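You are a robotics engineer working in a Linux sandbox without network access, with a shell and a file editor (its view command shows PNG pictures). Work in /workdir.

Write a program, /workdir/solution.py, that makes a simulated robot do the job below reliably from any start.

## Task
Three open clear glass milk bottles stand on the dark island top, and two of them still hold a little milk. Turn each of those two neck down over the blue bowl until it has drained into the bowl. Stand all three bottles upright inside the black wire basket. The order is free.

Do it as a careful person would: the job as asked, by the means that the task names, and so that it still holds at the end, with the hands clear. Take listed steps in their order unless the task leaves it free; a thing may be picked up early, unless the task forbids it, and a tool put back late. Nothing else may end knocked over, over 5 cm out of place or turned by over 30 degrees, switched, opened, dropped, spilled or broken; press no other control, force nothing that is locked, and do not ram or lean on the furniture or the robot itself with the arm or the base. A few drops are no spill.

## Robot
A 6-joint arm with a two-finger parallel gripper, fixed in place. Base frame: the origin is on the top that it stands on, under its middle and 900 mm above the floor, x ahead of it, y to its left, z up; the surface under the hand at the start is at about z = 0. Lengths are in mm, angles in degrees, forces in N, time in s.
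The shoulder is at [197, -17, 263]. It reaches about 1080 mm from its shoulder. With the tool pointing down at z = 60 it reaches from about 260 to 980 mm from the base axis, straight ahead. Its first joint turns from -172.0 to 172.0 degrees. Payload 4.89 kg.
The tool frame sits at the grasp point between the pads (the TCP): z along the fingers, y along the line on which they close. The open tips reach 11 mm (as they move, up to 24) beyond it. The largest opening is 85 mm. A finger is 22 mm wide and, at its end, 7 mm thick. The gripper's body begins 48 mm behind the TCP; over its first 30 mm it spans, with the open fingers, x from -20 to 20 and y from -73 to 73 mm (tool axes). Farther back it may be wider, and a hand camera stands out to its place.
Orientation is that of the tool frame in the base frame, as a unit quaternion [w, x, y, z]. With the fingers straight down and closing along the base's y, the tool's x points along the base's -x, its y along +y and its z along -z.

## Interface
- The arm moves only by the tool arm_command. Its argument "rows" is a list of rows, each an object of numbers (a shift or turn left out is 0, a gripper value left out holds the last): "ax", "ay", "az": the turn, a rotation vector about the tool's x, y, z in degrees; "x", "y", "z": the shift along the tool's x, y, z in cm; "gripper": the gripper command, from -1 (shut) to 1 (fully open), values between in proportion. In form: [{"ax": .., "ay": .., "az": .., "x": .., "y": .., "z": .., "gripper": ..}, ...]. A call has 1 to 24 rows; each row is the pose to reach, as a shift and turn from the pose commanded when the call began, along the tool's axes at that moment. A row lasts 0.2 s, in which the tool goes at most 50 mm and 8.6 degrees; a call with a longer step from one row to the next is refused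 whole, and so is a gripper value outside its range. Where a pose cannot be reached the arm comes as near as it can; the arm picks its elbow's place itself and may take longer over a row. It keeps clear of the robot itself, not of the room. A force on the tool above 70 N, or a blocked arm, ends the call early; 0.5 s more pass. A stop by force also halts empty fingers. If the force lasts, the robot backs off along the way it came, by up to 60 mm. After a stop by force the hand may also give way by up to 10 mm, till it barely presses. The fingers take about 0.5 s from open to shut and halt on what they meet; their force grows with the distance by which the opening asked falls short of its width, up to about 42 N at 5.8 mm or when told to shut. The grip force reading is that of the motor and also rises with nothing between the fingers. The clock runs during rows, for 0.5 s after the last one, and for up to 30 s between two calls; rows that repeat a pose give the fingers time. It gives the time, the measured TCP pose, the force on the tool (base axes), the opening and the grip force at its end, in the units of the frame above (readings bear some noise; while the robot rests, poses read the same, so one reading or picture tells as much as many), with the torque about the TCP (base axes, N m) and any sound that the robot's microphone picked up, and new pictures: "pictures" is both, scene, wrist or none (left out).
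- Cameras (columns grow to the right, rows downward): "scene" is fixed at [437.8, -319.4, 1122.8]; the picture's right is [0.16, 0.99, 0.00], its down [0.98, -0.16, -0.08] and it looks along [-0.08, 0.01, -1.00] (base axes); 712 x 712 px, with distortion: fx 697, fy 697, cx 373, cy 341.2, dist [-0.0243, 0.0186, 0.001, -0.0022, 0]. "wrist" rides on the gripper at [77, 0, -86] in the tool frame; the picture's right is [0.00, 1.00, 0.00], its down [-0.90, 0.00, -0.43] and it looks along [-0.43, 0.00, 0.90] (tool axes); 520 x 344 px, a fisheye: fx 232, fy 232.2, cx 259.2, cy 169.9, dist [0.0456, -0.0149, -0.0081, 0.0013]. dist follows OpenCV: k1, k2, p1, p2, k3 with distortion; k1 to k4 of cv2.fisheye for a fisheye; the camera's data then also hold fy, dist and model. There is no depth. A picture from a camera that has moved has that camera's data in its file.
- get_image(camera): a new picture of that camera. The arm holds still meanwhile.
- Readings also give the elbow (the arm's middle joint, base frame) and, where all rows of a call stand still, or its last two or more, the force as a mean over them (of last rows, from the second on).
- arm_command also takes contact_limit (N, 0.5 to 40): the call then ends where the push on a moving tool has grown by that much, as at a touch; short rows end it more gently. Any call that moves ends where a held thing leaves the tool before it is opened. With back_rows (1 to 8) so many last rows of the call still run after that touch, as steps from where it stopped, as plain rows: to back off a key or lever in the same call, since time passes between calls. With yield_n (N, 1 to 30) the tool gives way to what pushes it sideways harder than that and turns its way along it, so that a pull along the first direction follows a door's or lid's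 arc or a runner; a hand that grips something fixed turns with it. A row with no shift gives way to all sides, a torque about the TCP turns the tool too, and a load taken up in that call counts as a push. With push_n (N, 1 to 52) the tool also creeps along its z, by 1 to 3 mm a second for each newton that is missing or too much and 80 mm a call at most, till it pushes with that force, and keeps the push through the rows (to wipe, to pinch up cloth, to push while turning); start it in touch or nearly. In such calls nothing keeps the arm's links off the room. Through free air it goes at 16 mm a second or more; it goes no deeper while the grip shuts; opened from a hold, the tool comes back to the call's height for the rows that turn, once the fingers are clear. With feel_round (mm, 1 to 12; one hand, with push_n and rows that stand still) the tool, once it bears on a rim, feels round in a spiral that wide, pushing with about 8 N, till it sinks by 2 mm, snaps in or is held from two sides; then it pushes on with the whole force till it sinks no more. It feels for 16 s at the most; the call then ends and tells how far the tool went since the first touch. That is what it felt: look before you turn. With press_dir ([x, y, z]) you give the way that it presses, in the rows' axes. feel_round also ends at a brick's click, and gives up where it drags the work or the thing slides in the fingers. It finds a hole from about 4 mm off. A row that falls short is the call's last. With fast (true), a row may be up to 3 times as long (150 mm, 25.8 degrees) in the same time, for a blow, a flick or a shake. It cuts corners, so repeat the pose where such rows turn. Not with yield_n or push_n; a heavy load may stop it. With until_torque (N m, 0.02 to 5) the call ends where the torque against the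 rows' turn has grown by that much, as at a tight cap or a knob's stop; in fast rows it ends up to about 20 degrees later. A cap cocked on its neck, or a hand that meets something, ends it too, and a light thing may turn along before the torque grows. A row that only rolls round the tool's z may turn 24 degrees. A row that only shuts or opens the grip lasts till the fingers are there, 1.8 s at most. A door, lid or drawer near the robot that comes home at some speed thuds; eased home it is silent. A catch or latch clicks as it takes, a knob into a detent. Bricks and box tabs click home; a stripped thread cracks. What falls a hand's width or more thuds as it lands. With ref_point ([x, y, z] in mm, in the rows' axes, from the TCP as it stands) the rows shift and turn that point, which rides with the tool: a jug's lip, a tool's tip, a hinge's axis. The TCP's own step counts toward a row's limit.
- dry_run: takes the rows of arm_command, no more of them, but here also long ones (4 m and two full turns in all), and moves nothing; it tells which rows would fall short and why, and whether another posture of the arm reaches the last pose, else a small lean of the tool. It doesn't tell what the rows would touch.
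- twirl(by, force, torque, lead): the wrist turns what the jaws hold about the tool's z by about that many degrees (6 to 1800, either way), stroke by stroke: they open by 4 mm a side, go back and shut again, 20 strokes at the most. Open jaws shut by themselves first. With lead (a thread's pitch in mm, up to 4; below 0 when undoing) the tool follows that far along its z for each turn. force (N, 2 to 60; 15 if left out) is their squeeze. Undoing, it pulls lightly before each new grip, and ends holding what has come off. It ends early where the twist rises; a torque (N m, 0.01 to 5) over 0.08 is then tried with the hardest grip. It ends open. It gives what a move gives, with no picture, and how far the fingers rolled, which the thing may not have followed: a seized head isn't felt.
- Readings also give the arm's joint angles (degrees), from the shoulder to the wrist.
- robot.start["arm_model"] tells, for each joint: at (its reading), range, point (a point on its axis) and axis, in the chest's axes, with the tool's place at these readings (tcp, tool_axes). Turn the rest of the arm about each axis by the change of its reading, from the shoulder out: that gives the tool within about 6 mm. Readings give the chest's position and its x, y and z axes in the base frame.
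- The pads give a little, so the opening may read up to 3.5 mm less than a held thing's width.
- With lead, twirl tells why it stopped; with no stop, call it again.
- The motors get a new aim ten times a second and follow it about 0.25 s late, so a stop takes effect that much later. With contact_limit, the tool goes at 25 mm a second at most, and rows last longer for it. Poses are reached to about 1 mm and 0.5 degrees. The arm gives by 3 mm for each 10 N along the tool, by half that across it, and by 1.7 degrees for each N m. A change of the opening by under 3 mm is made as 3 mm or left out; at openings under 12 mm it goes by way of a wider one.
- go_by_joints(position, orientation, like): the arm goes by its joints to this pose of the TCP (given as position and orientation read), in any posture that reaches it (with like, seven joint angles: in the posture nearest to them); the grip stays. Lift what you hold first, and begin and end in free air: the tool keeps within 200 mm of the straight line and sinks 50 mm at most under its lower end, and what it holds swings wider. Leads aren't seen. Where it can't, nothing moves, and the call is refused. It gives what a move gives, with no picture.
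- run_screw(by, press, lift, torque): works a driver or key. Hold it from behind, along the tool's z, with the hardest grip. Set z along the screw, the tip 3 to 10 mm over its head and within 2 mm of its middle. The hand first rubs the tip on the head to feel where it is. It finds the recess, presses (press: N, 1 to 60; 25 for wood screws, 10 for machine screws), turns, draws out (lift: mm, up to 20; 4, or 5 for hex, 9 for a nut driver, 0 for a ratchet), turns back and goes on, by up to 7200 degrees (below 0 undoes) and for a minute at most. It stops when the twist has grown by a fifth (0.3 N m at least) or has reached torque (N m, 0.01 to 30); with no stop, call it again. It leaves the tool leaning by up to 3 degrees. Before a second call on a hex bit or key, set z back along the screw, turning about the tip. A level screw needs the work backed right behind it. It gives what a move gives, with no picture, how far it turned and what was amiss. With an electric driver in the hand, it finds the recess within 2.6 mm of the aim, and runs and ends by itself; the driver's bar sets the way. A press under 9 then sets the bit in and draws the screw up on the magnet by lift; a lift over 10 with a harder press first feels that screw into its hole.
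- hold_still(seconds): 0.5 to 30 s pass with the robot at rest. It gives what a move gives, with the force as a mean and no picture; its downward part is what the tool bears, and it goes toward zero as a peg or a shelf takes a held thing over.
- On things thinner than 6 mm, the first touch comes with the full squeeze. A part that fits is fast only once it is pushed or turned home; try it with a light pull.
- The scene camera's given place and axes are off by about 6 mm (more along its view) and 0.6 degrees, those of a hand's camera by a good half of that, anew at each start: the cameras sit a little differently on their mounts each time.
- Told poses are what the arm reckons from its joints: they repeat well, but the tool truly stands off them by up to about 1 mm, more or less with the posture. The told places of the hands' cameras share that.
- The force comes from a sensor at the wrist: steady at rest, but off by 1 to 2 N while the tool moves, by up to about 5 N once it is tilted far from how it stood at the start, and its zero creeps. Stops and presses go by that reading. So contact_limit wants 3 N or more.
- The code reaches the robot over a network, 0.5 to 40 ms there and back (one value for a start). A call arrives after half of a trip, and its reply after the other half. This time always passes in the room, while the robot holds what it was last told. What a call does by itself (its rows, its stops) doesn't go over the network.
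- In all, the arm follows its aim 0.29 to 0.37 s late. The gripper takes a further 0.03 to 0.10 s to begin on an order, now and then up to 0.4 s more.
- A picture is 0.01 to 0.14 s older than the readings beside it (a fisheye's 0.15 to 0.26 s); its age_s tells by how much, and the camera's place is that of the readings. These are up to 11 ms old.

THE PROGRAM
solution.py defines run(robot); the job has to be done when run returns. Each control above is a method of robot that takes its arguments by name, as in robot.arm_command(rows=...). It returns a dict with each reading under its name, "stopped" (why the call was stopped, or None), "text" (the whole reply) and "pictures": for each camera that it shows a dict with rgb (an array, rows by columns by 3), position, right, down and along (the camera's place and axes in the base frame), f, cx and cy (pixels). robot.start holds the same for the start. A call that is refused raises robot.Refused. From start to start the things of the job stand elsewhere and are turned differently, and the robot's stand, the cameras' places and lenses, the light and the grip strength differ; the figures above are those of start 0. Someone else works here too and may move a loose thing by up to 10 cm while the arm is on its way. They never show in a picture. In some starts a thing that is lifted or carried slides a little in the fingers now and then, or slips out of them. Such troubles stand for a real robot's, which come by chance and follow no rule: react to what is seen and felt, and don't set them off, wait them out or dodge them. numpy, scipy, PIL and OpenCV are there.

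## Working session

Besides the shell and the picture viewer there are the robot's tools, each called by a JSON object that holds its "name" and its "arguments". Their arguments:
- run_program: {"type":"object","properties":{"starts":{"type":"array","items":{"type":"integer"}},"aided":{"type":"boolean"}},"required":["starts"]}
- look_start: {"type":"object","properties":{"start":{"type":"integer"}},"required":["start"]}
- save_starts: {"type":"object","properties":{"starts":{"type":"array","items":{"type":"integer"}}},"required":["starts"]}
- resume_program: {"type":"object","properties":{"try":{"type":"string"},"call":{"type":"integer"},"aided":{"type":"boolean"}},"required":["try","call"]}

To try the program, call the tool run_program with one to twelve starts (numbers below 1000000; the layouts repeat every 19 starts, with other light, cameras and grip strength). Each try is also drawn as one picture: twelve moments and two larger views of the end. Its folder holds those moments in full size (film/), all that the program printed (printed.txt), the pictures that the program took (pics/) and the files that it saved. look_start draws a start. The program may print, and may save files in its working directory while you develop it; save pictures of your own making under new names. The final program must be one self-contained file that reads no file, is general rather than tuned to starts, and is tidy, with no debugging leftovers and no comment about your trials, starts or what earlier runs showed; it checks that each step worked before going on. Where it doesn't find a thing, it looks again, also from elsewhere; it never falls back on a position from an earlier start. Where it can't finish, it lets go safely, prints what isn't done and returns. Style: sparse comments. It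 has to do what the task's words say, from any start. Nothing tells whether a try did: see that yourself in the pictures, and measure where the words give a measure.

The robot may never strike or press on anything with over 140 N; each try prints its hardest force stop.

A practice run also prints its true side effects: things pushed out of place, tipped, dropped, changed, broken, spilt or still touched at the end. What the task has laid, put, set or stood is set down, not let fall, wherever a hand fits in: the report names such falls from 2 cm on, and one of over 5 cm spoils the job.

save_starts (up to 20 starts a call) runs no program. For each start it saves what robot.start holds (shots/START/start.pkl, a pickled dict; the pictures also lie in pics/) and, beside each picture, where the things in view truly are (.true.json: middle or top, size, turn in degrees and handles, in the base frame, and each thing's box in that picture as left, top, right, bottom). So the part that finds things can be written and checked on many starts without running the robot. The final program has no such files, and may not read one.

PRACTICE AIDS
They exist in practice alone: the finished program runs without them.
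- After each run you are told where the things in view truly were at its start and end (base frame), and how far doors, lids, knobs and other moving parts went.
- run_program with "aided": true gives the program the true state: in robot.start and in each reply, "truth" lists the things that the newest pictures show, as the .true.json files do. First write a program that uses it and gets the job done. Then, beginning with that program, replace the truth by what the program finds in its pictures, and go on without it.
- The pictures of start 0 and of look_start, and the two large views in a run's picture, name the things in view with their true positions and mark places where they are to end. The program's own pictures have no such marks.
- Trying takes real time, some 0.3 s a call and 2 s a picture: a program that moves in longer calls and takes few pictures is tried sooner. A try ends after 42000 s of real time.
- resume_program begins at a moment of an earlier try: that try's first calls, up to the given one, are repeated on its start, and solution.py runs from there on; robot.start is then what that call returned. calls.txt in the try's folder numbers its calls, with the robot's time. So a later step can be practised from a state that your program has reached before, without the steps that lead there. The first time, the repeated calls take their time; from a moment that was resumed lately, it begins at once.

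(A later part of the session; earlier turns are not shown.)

```bash
cd /workdir/dev; cat p*_*.py | sed -n 960,1410p
```

```text
        c[:, :2] = room.bowl - 10 * (R @ BODY.up)[MIDFLOW, :2] - (R @ BODY.on_axis(BOTTLE_H))[:, :2]
        if not in_range(inverse(c[:DRAINED, :3] + (0, 0, 160), R[:DRAINED])).all():
            continue
        balls = placed(hand, c[:, None, :3] + heights[:, None] * (0, 0, 1), R[:, None])
        free = room.gap(balls, others) > 11
        # Until the last look at the bowl, nothing dips below its rim.
        free[:BRINK + 1] &= (balls[:BRINK + 1, ..., 2] - hand[:, 3]).min(-1) > BOWL_H + 4
        z = np.where(free, heights[0], heights + 4).max(1) + np.interp(TILTS, (0, 65), (25, 0))
        z[:MIDFLOW + 1] = np.maximum.accumulate(z[MIDFLOW::-1])[::-1]
        z[MIDFLOW:] = np.maximum.accumulate(z[MIDFLOW:])
        for short, rise in itertools.product((0, 2, 4), (0, 50)):
            path = (c + np.outer(z + np.interp(TILTS, (115, 140), (0, rise)), np.eye(6)[2]))[:len(c) - short]
            top = np.r_[path[0, :2], max(BODY.z + LIFT, path[0, 2]), path[0, 3:]]
            cost = path_cost(pose(np.vstack([between([top, path[0]], 3), path])), hand, room, others)
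            options.append((cost + 2 * z[BRINK + 1:DRAINED - 1].mean() + 0.15 * path[-1, 2] + 12 * short, (top, path)))
    return options


def righting(room, bottle):
    """A grip for a lying bottle, the pose above it and a path that turns it upright; None if there is no way."""
    others = room.others(bottle)
    for skew, grip in itertools.product((0, -9, 9), LYING_GRIPS):
        top = np.r_[bottle.xy, TRAVEL_Z, bottle.heading + skew, grip.pitch + 90, 0]
        down = pose(between([top, np.r_[bottle.xy, LYING_Z + grip.short, top[3:]]], 20))
        if np.isfinite(path_cost(down, hand_balls(65), room, others)):
            ends = [grip.at(bottle.xy, grip.z + LIFT, top[3] + turn) for turn in sorted(range(-330, 331, 15), key=abs)]
            paths = [pose(between([top, np.r_[top[:4], 90, 0], np.r_[top[:3], end[3], 90, 0], end])) for end in ends]
            cost, path = best_of((path_cost(path, grip.balls, room, others), path) for path in paths)
            if np.isfinite(cost):
                return grip, top, path


def next_bottle(room):
    """The bottle to take next and the grip for it; one that can't be taken by its body is first moved by its neck."""
    options = [(reach(room, NECK, bottle.xy, room.others(bottle))[0], (bottle, NECK))
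               for bottle in room.waiting() if not (bottle.milk or bottle.lying)]
    if not np.isfinite(best_of(options)[0]):
        for bottle in (bottle for bottle in room.bottles if bottle.milk):
            cost = reach(room, BODY, bottle.xy, room.others(bottle))[0]
            grip = BODY if cost < 45 or (bottle.handled and np.isfinite(cost)) else NECK
            options.append((min(cost, 45) + best_of(pours(room, room.others(bottle)))[0], (bottle, grip)))
    return cheapest(options, "to a bottle")


def carry_paths(start, end):
    """Ways round the base that keep the bottle upright."""
    pitch = end[4]
    length = TOOL * np.cos(np.radians(pitch))

    def folded(c):
        swing = inverse(*pose(c))[0]
        return np.r_[swing, (c[:2] - AXIS[:2] - length * unit(c[3])) @ unit(swing), (c[3] - swing) % 360, c[2]]

    a, b = folded(start), folded(end)
    for stops in [[a, b]] + [[a, np.r_[a[0], out, a[2:]], np.r_[b[0], out, b[2:]], b] for out in (560, 640, 480, 700)]:
        swing, out, turn, z = between(stops, 60).T
        xy = AXIS[:2] + out[:, None] * unit(swing) + SIDE * unit(swing + 90) + length * unit(swing + turn)
        yield pose(np.c_[xy, z, swing + turn, pitch + 0 * z, 0 * z])


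def travel_paths(start, end):
    """Ways of the empty hand between two sets of joint angles, the plainest first."""
    swing, past_post = ([np.r_[q[0] - aside, 15, 75, 85, 90, q[5]] for q in (start, end)] for aside in (0, 30))
    for stops in ([start, end], [start, np.mean(swing, 0), end], [start, *swing, end], [start, *past_post, end]):
        p, R = forward(between(stops))
        for arch in (0, 50, 110):
            yield p + np.outer(np.sin(np.linspace(0, np.pi, len(p))), (0, 0, arch)), R


def camera_pose(xy, z, heading, pitch):
    return np.r_[np.r_[xy, z] - tool_axes(heading, pitch) @ CAMERA_AT, heading, pitch, 0]


def look_poses(xy, wanted):
    """Poses that show a thing at xy from about the wanted headings."""
    poses = [camera_pose(xy - 170 * unit(heading), 435, heading, 45) for heading in range(0, 360, 10)]
    costs = np.array([path_cost(pose([c]), OPEN_HAND) for c in poses])
    chosen = []
    for heading in wanted:
        turned = np.abs((np.arange(0, 360, 10) - heading + 180) % 360 - 180)
        i = np.argmin(costs + turned)
        if np.isfinite(costs[i]):
            chosen.append(poses[i])
            costs[np.arange(i - 4, i + 5) % 36] = np.inf
    return chosen


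# ------------------------------------------------------------------------ job

# The wrist camera's distance from the arm's axis, its bearing, and the hand's heading from that bearing
SURVEY = [(350, 60, 180), (620, 48, 110), (400, 20, 260), (640, 22, 180), (780, -8, 70), (560, -6, 260),
          (340, -20, 100), (600, -33, 180), (780, -42, 70), (350, -62, 250), (620, -62, 110), (600, -82, 180)]
FAINTEST = 0.14  # the least score that counts as a bottle


class Job:
    def __init__(self, robot):
        self.arm = Arm(robot)
        self.scene = View(robot.start["pictures"]["scene"], self.arm.q)
        self.mount = self.room = self.held = self.grip = None
        self.surveys, self.blocked = 0, []

    # Moving

    def check_hold(self):
        if self.held and self.arm.width < 30:
            self.held = self.grip = None
            raise Slipped("a bottle slipped out of the fingers")

    def move(self, path, **options):
        stopped = self.arm.follow(*path, **options)
        if stopped:
            self.arm.stay()
        self.check_hold()
        if stopped or np.linalg.norm(self.arm.p - path[0][-1]) > 10:
            raise Trouble(f"the arm did not get there ({stopped})")

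    def plumb(self, z):
        p, R = self.arm.aim
        return np.array([[p[0], p[1], z]]), R[None]

    def lower(self, z, step=5):
        """Go straight down to z; tells whether a touch ended it."""
        touched = self.arm.follow(*self.plumb(z), step=step, contact_limit=4.5)
        self.check_hold()
        return bool(touched)

    def rise(self):
        """Go straight up to where the hand, or what it holds, is above the things."""
        for z, step in ((HOVER_Z, 15), (self.grip.z + LIFT if self.held else TRAVEL_Z, 30)):
            if self.arm.p[2] < z - 5:
                self.move(self.plumb(z), step=step)

    def travel(self, c):
        """Take the empty hand to a pose, above everything."""
        paths = travel_paths(self.arm.q, inverse(*pose(c)))
        options = [(path_cost((p[6:], R[6:]), OPEN_HAND) + 12 * i, (p, R)) for i, (p, R) in enumerate(paths)]
        self.move(cheapest(options, "for the arm"))

    def here(self):
        p, R = self.arm.aim
        return np.r_[p, heading_of(R), self.grip.pitch, 0]

    def carry(self, c):
        options = [(path_cost(path, self.grip.balls, self.room, self.room.others(self.held)) + 5 * i, path)
                   for i, path in enumerate(carry_paths(self.here(), c))]
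        self.move(cheapest(options, "to carry the bottle"), step=36, turn=6)

    def let_go(self):
        self.held = self.grip = None
        self.arm.set_opening(85)
        self.rise()

    # Looking

    def look(self, pictures="wrist"):
        """The wrist camera's view and, if asked for, the scene camera's."""
        self.arm.stay(pictures=pictures)
        shots = self.arm.reply["pictures"]
        views = [View(shots[name], self.arm.q, self.grip) for name in ("wrist", "scene") if name in shots]
        for view in views[1:]:
            view.C, view.R = self.scene.C, self.scene.R
            merge(self.scene, view)
        if self.mount is not None:
            register(self.scene, views[0], self.mount)
            views[0].compare(self.scene)
        return views

    def look_at(self, xy, headings=(40, 120, 200, 280)):
        views = []
        for c in look_poses(xy, bearing(xy) + np.array(headings)):
            self.travel(c)
            views.append(self.look()[0])
        return views

    def look_over(self):
        """Views of the whole top, from a little elsewhere each time."""
        turn = (0, 8, 4)[self.surveys % 3]
        self.surveys += 1
        views = []
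        for i, (r, angle, heading) in enumerate(SURVEY):
            self.travel(camera_pose(AXIS[:2] + r * unit(angle + turn), 450, angle + turn + heading, 64.5))
            views.append(self.look("both" if i in (0, 1, 9, 11) else "wrist")[0])
        if self.mount is None:
            self.mount = calibrate(self.scene, views)
        for view in views:
            view.compare(self.scene)
        return views

    def bottles_in(self, views, xy, count, known):
        return [bottle for bottle in find_bottles(views, xy, count)
                if all(np.linalg.norm(bottle.xy - other) > 60 for other in known)]

    def survey(self):
        """Find the bowl, the basket and the bottles that don't yet stand in it."""
        views = self.look_over()
        bowl, bowl_fit = find_round(views, grid(*AREA, 10), BOWL)
        basket, basket_fit = find_basket(views)
        if basket_fit < 0.06:
            views += self.look_at(basket[:2])
            basket, basket_fit = find_basket(views)
        if bowl_fit < 0.35 or basket_fit < 0.035:
            raise Trouble("the bowl or the basket was not found")
        known = []
        if self.room:
            self.room.move_basket(basket)
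            known = [bottle for bottle in self.room.bottles if bottle.lying or self.room.in_basket(bottle.xy)]
        bottles = known + self.choose_bottles(views, covered(known), 3 - len(known))
        if len(bottles) < 3 and self.surveys < 3:
            raise Trouble("a bottle was not found")
        self.room = Room(self.scene, views, bottles, bowl, basket)

    def choose_bottles(self, views, known, wanted):
        """The bottles besides those at known places, after a closer look at doubtful ones."""
        found = self.bottles_in(views, grid(*AREA, 4), 16, known)
        if 0 < wanted < len(found):
            low, high = 0.7 * found[wanted - 1].score, max(1.4 * found[wanted].score, 0.2)
            doubtful = [bottle for bottle in found[:wanted + 2] if low < bottle.score < high]
            for bottle in doubtful:
                views += self.look_at(bottle.xy, (60, 280))
            if doubtful:
                found = self.bottles_in(views, grid(*AREA, 4), 16, known)
        return [bottle for bottle in found[:wanted] if bottle.score > FAINTEST]

    def search(self, bottle):
        """Look from all sides for a bottle that is not where it was, standing or else lying."""
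        self.let_go()
        views, bottle.lying = self.look_at(bottle.xy), False
        found = self.bottles_in(views, square(bottle.xy, 128, 4), 8, self.room.others(bottle))
        found = [other for other in found if other.score > FAINTEST and other.milk >= bottle.milk]
        if found:
            bottle.xy, bottle.milk, bottle.sought = found[0].xy, found[0].milk and bottle.pours < 2, True
            return
        lies, _ = find_lying(views, square(bottle.xy, 220, 5))
        lies, score = find_lying(views + self.look_at(lies[:2]), square(lies, 30, 5))
        if score < 0.1 or bottle.falls > 3:
            raise Trouble("a bottle is not where it was")
        bottle.xy, bottle.heading, bottle.lying, bottle.milk = lies[:2], lies[2], True, False
        bottle.falls += 1

    def watch(self, views):
        """Follow the bowl and the standing bottles with milk; tells whether someone has moved any."""
        room = self.room
        bowl = moved_to(views, room.bowl, BOWL, 0.4)
        moved, room.bowl = bowl is not room.bowl, bowl
        for bottle in room.bottles:
            if bottle.milk and bottle is not self.held:
                xy = moved_to(views, bottle.xy, MILK, 0.6)
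                free = all(np.linalg.norm(xy - other) > 60 for other in room.others(bottle) + [bowl])
                if xy is not bottle.xy and free and holds_milk(views, xy):
                    moved, bottle.xy = True, xy
        return moved

    def bottle_stays(self, bottle):
        """Check from close above that the bottle is where and as it was thought to be; if not, note what is so."""
        views = self.look()
        if self.watch(views):
            return False
        xy, score, milk = bottle_near(views[0], bottle.xy)
        off = np.linalg.norm(xy - bottle.xy)
        if score < (0.5 if off > 5 else 0.22) or milk < bottle.milk:
            self.search(bottle)
            return False
        if off > 5 or bottle.handled:
            bottle.xy = xy
        if milk > bottle.milk and bottle.pours < 2:
            bottle.milk = True
            return False
        return off < 14

    def between_fingers(self, bottle):
        xy, score, milk = bottle_near(self.look()[0], bottle.xy)
        return milk >= bottle.milk and (score < 0.45 or np.linalg.norm(xy - bottle.xy) < 8)

    # Handling

    def shut(self, grip):
        """Shut the fingers; tells whether they hold something as wide as they should."""
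        self.arm.set_opening(0)
        return abs(self.arm.width - grip.width) < 6

    def pick(self, bottle, grip):
        just_seen, bottle.sought = bottle.sought, False
        heading = cheapest([reach(self.room, grip, bottle.xy, self.room.others(bottle))], "to a bottle")
        self.travel(grip.peek(bottle.xy, TRAVEL_Z, heading))
        self.move(self.plumb(HOVER_Z), step=25)
        if not (just_seen or self.bottle_stays(bottle)):
            return self.rise()
        self.move(pose([grip.at(bottle.xy, HOVER_Z, heading)]), step=15)
        if self.lower(grip.z) or not (just_seen or self.between_fingers(bottle)) or not self.shut(grip):
            if just_seen:
                raise Trouble("a bottle is not where it was seen")
            return self.search(bottle)
        self.held, self.grip, bottle.handled = bottle, grip, True
        try:
            slid = self.lift()
        except Slipped:
            return self.let_go()
        if slid and bottle.regrips < 5:
            bottle.regrips += 1
            return self.set_down(bottle.xy, 0, LIFT)
        forget(self.scene, bottle.xy)
        self.watch(self.look("both"))

    def lift(self):
        """Lift the bottle to carrying height; tells whether it is seen or felt to have slid in the fingers."""
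        grip, views = self.grip, []
        for z in (LIFT - 100, LIFT - 50, LIFT):
            self.move(self.plumb(grip.z + z), step=15)
            views += self.look()
        return slide(views, grip, self.arm.p + self.arm.R @ grip.on_axis(0)) > 9 or abs(self.arm.width - grip.width) > 6

    def stand_up(self, bottle, grip, top, upright):
        """Take a lying bottle by its body, turn it upright and stand it on the top."""
        self.travel(top)
        self.move(self.plumb(HOVER_Z), step=25)
        if self.lower(LYING_Z + grip.short) or not self.shut(grip):
            return self.search(bottle)
        self.held, self.grip, bottle.handled, bottle.lying = bottle, grip, True, False
        try:
            self.move(pose([top]), step=15)
        except Slipped:
            return self.search(bottle)
        self.move(upright, step=25, turn=5)
        self.set_aside()

    def pour(self, top, path):
        """Roll the bottle neck down, slowly while the milk runs, unless the bowl has been moved."""
        self.move(pose(between(np.vstack([top, path[:ASLANT + 1]]), 4)), step=20, turn=3.5)
        if self.watch(self.look("both")):
            return
        self.move(pose(between(path[ASLANT:BRINK + 1], 4)), step=20, turn=3.5)
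        views = self.look("both")
        if round_score(views, self.room.bowl[None], BOWL, 6)[0][0] < 0.3:
            if self.watch(views):
                return
            raise Trouble("the bowl is not where it was")
        self.move(pose(between(path[BRINK:DRAINED + 1], 4)), step=6, turn=0.9)
        self.move(pose(between(path[DRAINED:], 4)), step=10, turn=3)
        self.arm.stay(15)
        self.held.milk = False
        self.held.pours += 1

    def drain(self):
        """Carry the bottle over the bowl, pour, and turn it upright again."""
        top, path = cheapest(pours(self.room, self.room.others(self.held)), "to pour")
        self.carry(top)
        try:
            self.pour(top, path)
        finally:
            stops = np.vstack([top, path])
            p, R = pose(stops)
            away = np.linalg.norm(p - self.arm.p, axis=1) + 200 * np.linalg.norm(R - self.arm.R, axis=(1, 2))
            self.arm.follow(*pose(between(stops[away.argmin()::-1], 4)), step=25, turn=5)
        self.check_hold()

    def set_down(self, xy, floor, play):
        """Lower the bottle till it stands, at most play higher than expected, and let go."""
        level = self.grip.z + floor
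        touched = self.lower(level + 18) or self.lower(level - 30, step=2)
        if not touched or self.arm.p[2] > level + play:
            self.blocked.append(xy)
            raise Trouble("a bottle found no footing")
        self.held.xy = xy
        self.let_go()

    def set_aside(self):
        self.watch(self.look("both"))
        xy, heading = free_spot(self.room, self.grip, self.held.xy, self.room.others(self.held) + self.blocked)
        self.carry(self.grip.at(xy, self.grip.z + LIFT, heading))
        self.set_down(xy, 0, self.grip.play)

    def stand_in_basket(self):
        xy, heading = next_slot(self.room, self.room.others(self.held))
        self.carry(NECK.at(xy, NECK.z + LIFT, heading))
        check_basket(self.look(), self.room.basket)
        if self.lower(NECK.z + 130):
            raise Trouble("something is in the way over the basket")
        check_basket(self.look(), self.room.basket)
        self.set_down(xy, BASKET_FLOOR, NECK.play)

    def take_next(self):
        for bottle in self.room.bottles:
            way = bottle.lying and righting(self.room, bottle)
            if way:
                return self.stand_up(bottle, *way)
        self.pick(*next_bottle(self.room))

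    def step(self):
        if not self.held:
            self.take_next()
        elif self.grip is BODY and self.held.milk:
            self.drain()
        elif self.grip is BODY or self.held.milk:
            self.set_aside()
        else:
            self.stand_in_basket()

    def verify(self):
        """Look at the basket, and strike the bottles that don't stand in it off the list."""
        room = self.room
        views = self.look_at(room.basket[:2])
        check_basket(views, room.basket)
        room.bottles = [bottle for bottle in room.bottles
                        if climb(lambda c: bottle_score(views, c), bottle.xy, [(12, 1.5)])[1] > 0.045]
        if len(room.bottles) < 3:
            raise Trouble("not all three bottles are seen in the basket")

    def clear_hand(self):
        """Get the hand up and empty, with any bottle stood on the top."""
        for _ in range(4):
            try:
                self.arm.stay()
                self.check_hold()
                if self.held:
                    self.rise()
                    self.set_aside()
                return self.let_go()
            except Trouble as trouble:
                print(f"While letting go: {trouble}.")

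    def report(self):
        if not self.room:
            return print("Not done: no bottle is drained or in the basket.")
        bottles, waiting = self.room.bottles, self.room.waiting()
        print(f"Not done: {3 - len(bottles) + len(waiting)} of the bottles are not in the basket, "
              f"{sum(bottle.milk for bottle in bottles)} hold milk and {3 - len(bottles)} were not found."
              + (" One is still in the hand, for want of a place to stand it." if self.held else ""))

    def do(self):
        steps = iter(range(50))
        for _ in range(6):
            try:
                self.survey()
                for _ in steps:
                    if not (self.held or self.room.waiting()):
                        return self.verify()
                    self.step()
                break
            except Trouble as trouble:
                print(f"Looking afresh: {trouble}.")
                self.clear_hand()
                if self.held:
                    break
        self.clear_hand()
        self.report()


def run(robot):
    Job(robot).do()
```

```bash
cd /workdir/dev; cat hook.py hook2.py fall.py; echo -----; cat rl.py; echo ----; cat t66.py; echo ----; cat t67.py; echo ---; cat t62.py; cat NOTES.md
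```

```text
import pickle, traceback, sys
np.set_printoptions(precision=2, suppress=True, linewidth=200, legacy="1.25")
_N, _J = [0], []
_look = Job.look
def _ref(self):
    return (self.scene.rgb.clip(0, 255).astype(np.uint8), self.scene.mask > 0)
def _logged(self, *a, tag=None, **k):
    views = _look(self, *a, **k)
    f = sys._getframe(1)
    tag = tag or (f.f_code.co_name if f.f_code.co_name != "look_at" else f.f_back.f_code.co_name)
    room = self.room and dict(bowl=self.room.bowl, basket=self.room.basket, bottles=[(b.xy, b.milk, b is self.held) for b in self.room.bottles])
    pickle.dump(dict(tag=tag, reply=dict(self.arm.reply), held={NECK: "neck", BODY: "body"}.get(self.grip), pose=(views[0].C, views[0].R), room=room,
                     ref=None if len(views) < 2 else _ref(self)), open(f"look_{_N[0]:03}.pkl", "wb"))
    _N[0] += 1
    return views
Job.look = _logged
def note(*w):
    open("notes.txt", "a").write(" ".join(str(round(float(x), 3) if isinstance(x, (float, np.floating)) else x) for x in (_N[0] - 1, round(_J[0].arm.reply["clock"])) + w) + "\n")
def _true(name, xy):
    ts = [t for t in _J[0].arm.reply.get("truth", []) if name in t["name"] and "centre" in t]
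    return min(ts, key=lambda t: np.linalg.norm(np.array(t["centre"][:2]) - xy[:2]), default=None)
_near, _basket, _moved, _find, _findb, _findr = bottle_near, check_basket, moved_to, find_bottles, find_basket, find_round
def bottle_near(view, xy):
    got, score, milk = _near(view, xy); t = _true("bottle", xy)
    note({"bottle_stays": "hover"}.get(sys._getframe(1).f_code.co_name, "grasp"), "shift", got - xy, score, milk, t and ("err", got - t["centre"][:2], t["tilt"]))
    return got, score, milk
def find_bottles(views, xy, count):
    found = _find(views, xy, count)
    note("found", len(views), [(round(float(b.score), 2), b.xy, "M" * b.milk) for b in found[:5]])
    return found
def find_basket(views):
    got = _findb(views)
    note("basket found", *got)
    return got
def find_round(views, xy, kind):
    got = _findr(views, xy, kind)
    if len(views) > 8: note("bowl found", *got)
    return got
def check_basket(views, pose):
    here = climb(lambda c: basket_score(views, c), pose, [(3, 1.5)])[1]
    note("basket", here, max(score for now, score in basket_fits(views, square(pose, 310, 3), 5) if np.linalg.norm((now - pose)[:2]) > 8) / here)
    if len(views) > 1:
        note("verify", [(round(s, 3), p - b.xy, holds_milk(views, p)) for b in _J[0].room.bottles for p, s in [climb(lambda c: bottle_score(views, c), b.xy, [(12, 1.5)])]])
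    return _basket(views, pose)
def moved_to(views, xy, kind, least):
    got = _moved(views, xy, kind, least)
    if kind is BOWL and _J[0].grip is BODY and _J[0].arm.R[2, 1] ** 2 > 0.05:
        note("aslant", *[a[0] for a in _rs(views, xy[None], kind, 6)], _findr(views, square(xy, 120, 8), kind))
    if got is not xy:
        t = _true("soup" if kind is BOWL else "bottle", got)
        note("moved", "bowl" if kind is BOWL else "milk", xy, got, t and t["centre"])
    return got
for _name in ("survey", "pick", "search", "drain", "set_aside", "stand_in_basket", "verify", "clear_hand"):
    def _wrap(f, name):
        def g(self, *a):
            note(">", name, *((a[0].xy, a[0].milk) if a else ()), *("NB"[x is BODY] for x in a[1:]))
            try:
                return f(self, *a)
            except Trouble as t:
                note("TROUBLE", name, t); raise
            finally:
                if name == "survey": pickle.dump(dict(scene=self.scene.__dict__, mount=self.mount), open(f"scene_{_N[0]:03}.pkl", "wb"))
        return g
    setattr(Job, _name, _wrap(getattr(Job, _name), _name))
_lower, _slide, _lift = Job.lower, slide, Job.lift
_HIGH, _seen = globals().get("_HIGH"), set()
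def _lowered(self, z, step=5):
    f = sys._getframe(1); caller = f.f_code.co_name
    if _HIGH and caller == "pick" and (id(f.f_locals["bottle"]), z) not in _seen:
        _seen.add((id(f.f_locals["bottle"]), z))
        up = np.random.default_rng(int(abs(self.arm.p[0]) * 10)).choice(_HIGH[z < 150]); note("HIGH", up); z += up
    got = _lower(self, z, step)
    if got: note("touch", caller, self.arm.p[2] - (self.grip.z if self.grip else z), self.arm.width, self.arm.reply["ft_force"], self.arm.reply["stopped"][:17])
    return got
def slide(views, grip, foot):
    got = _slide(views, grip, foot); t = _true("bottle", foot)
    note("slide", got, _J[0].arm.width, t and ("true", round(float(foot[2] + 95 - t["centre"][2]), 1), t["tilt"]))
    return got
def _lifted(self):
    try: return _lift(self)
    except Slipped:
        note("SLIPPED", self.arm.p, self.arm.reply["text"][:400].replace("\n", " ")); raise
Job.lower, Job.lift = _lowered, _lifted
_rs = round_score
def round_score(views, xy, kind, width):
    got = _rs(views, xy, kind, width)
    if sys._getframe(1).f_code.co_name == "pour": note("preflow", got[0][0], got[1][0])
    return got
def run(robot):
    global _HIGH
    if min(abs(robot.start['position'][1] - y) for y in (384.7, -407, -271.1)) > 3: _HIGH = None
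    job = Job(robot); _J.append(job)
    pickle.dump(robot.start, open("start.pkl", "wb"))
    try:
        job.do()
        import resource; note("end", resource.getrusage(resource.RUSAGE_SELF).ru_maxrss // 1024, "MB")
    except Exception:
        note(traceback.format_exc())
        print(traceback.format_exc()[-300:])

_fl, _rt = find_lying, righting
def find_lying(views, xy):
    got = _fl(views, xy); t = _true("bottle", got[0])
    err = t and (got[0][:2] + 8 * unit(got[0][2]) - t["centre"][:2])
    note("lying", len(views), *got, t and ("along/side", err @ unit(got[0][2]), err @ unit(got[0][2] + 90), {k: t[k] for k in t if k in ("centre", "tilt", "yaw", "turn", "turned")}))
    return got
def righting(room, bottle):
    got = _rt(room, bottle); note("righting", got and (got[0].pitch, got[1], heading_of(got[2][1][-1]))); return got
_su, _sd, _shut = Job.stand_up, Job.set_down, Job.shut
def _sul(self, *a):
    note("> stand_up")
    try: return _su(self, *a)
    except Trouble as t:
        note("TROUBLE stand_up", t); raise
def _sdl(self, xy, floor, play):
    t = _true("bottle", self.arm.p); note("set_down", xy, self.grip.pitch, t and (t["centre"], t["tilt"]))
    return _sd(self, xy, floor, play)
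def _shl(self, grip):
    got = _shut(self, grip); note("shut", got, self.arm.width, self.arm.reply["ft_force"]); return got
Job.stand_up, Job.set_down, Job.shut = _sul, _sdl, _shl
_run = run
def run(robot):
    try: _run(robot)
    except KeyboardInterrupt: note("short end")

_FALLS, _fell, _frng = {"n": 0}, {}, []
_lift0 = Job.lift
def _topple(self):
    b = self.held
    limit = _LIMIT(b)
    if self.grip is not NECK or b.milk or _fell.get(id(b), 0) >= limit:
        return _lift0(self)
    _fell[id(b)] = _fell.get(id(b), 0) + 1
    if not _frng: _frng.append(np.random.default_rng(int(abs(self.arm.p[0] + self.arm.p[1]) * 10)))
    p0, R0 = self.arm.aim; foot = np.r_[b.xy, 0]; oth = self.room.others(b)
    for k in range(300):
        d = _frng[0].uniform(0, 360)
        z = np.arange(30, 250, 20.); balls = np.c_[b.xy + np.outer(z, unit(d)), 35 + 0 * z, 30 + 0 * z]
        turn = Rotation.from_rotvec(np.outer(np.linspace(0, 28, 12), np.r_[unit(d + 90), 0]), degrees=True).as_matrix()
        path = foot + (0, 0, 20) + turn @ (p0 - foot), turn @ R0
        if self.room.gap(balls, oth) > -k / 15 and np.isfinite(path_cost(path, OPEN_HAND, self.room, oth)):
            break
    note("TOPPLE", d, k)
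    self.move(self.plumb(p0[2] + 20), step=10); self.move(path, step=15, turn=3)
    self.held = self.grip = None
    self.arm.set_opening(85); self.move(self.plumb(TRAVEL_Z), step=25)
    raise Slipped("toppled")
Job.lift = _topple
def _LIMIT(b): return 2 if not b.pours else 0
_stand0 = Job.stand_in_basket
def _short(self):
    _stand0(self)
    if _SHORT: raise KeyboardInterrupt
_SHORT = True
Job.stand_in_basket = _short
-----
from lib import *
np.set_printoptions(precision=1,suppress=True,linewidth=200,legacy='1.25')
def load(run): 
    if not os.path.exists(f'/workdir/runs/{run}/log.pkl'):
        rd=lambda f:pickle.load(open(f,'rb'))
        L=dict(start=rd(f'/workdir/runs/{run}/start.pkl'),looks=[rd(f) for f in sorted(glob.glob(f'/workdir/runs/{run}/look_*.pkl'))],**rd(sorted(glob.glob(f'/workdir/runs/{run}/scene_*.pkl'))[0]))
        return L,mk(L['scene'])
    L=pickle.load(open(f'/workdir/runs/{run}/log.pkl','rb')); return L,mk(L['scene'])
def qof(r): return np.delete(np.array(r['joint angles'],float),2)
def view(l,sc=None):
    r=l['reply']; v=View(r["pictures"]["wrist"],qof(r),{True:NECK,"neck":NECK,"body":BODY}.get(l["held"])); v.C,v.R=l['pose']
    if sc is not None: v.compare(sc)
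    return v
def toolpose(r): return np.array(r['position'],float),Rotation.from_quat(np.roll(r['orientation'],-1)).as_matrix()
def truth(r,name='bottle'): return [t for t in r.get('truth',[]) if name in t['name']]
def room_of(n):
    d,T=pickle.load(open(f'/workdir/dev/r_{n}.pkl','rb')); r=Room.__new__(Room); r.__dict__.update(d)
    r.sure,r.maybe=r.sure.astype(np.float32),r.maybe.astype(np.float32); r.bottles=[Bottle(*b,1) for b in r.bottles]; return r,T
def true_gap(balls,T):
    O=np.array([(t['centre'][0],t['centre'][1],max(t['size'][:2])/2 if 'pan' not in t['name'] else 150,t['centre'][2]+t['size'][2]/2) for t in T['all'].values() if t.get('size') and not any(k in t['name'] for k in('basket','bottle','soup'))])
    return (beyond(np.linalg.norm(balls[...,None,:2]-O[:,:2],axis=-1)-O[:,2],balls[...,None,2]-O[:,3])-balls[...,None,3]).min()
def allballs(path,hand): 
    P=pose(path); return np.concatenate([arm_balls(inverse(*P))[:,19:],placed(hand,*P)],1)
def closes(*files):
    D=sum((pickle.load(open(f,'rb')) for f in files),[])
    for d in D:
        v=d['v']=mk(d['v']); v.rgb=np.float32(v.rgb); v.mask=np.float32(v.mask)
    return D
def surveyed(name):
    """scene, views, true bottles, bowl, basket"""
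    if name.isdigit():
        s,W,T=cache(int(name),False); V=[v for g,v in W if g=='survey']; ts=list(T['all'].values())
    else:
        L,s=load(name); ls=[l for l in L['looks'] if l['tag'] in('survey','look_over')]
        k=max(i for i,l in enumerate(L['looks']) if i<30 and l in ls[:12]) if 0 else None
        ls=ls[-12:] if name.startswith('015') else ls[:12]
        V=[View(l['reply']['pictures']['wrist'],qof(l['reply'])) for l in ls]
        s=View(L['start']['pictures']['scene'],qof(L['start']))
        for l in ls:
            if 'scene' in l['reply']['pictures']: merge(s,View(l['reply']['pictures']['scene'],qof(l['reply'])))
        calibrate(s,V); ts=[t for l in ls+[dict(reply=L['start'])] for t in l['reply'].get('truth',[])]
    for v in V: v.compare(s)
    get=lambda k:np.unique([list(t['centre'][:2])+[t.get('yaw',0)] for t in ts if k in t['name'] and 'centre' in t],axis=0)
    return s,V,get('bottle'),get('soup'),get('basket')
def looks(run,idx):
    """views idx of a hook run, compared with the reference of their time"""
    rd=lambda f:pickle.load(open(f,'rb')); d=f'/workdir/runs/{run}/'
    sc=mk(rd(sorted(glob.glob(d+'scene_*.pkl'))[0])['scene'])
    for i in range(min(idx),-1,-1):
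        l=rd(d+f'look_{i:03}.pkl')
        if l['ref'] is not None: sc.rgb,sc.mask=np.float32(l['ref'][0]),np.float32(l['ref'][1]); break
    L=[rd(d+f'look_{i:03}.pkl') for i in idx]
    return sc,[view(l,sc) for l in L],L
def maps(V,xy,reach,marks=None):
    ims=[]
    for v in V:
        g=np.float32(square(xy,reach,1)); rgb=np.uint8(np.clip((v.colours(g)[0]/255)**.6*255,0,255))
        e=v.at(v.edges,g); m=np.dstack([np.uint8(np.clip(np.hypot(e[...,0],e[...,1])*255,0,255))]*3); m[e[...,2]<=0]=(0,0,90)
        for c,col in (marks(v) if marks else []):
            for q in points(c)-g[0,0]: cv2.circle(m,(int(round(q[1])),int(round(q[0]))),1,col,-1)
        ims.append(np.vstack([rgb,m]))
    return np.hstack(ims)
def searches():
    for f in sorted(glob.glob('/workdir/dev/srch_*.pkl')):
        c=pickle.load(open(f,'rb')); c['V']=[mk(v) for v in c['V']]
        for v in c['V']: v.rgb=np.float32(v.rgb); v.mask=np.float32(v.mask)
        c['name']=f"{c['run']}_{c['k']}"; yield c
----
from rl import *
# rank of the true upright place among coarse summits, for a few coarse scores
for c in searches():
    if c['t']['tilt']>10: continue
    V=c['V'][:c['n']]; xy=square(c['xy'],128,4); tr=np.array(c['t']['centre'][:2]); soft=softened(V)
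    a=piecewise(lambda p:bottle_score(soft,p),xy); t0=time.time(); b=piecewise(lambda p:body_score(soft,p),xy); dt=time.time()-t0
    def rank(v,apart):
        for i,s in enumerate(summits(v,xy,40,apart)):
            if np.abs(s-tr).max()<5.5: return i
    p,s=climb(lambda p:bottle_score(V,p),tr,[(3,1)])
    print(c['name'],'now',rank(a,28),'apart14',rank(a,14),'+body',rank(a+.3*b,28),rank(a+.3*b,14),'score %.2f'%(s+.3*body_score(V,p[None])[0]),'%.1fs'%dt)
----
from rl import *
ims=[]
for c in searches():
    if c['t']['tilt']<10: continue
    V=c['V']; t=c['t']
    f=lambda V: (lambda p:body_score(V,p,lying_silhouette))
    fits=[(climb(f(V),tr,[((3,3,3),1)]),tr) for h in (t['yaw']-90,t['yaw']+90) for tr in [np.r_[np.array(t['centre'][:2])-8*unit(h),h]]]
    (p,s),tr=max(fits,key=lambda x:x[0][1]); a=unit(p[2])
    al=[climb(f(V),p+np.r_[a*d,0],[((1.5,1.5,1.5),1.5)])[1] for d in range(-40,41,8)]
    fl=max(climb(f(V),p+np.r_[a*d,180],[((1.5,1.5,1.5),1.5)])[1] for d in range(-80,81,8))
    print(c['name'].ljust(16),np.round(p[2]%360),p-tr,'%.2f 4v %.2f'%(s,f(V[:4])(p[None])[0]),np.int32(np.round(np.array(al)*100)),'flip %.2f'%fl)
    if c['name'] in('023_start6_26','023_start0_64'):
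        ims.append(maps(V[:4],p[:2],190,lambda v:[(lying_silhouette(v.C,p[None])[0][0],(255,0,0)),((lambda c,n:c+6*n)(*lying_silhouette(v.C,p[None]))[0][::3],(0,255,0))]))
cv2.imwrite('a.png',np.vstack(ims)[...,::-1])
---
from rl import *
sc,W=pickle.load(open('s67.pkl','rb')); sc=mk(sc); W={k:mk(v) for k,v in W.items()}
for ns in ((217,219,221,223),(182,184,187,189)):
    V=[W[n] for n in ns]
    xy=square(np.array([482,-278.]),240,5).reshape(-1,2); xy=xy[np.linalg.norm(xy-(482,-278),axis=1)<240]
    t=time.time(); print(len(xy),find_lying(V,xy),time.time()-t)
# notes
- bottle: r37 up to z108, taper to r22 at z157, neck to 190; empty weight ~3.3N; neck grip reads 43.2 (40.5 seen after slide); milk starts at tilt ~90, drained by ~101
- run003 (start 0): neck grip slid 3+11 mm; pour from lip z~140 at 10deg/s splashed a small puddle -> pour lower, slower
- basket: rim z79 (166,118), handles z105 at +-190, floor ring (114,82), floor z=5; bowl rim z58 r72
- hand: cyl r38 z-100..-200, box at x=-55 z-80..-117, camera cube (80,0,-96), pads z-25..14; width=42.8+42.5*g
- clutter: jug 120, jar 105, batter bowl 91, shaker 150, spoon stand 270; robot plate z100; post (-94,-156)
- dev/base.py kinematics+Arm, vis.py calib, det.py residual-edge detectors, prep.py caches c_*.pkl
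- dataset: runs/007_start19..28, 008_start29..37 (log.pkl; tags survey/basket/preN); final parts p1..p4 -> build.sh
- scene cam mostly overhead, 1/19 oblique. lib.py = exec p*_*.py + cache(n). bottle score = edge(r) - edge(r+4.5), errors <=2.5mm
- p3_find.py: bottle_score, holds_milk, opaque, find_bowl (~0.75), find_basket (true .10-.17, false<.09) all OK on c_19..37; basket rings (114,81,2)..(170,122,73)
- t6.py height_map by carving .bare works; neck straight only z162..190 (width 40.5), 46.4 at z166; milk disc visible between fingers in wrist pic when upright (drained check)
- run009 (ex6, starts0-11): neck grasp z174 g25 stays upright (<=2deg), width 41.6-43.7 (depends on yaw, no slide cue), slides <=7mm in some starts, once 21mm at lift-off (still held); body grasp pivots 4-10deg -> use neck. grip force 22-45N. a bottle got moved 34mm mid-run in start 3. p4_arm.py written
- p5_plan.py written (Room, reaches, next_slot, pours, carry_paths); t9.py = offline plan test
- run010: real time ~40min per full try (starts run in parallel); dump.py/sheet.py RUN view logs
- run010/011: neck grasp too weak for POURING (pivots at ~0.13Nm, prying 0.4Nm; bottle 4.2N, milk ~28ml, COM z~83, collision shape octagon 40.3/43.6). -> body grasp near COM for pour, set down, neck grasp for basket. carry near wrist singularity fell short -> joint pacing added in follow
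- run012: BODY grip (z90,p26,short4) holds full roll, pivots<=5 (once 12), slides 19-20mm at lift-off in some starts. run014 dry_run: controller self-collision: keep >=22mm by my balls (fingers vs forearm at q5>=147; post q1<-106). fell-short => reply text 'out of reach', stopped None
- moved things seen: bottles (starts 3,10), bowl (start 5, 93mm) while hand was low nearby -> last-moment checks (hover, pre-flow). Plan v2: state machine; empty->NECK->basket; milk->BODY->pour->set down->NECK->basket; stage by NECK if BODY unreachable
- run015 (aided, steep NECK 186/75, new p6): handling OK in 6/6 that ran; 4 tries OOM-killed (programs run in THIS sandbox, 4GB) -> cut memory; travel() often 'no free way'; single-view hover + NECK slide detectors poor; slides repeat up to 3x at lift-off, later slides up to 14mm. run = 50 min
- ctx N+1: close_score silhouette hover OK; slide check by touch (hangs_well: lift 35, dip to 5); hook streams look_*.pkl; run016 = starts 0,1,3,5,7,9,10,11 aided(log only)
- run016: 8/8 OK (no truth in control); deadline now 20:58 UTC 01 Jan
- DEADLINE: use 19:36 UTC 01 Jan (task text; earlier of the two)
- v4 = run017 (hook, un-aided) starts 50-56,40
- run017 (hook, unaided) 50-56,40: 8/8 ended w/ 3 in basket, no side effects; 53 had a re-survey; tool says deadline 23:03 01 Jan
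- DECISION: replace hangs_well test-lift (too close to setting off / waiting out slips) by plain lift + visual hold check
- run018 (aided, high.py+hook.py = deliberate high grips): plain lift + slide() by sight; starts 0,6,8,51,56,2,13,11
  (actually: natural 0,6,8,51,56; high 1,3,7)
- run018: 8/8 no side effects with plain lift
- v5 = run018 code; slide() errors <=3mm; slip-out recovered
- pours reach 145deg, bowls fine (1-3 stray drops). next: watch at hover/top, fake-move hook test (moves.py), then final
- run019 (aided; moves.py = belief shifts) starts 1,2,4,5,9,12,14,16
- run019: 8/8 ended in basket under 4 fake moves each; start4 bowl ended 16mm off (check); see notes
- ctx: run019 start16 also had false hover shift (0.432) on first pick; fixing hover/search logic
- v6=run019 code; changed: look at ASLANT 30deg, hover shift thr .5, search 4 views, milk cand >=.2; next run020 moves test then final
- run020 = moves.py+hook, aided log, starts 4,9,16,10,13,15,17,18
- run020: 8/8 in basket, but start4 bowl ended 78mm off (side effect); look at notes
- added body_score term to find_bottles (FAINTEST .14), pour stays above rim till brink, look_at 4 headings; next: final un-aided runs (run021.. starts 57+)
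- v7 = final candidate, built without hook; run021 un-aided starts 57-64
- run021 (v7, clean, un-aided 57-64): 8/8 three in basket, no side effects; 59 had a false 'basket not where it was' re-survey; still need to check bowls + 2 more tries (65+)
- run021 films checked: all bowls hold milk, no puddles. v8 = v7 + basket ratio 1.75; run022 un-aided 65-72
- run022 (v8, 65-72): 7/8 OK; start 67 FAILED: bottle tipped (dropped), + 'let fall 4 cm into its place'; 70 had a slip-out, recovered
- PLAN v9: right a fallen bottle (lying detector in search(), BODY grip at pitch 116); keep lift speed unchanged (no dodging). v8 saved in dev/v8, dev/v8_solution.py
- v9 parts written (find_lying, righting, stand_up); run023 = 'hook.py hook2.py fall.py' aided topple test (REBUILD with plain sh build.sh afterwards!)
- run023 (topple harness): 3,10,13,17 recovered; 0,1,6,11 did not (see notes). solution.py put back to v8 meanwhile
```

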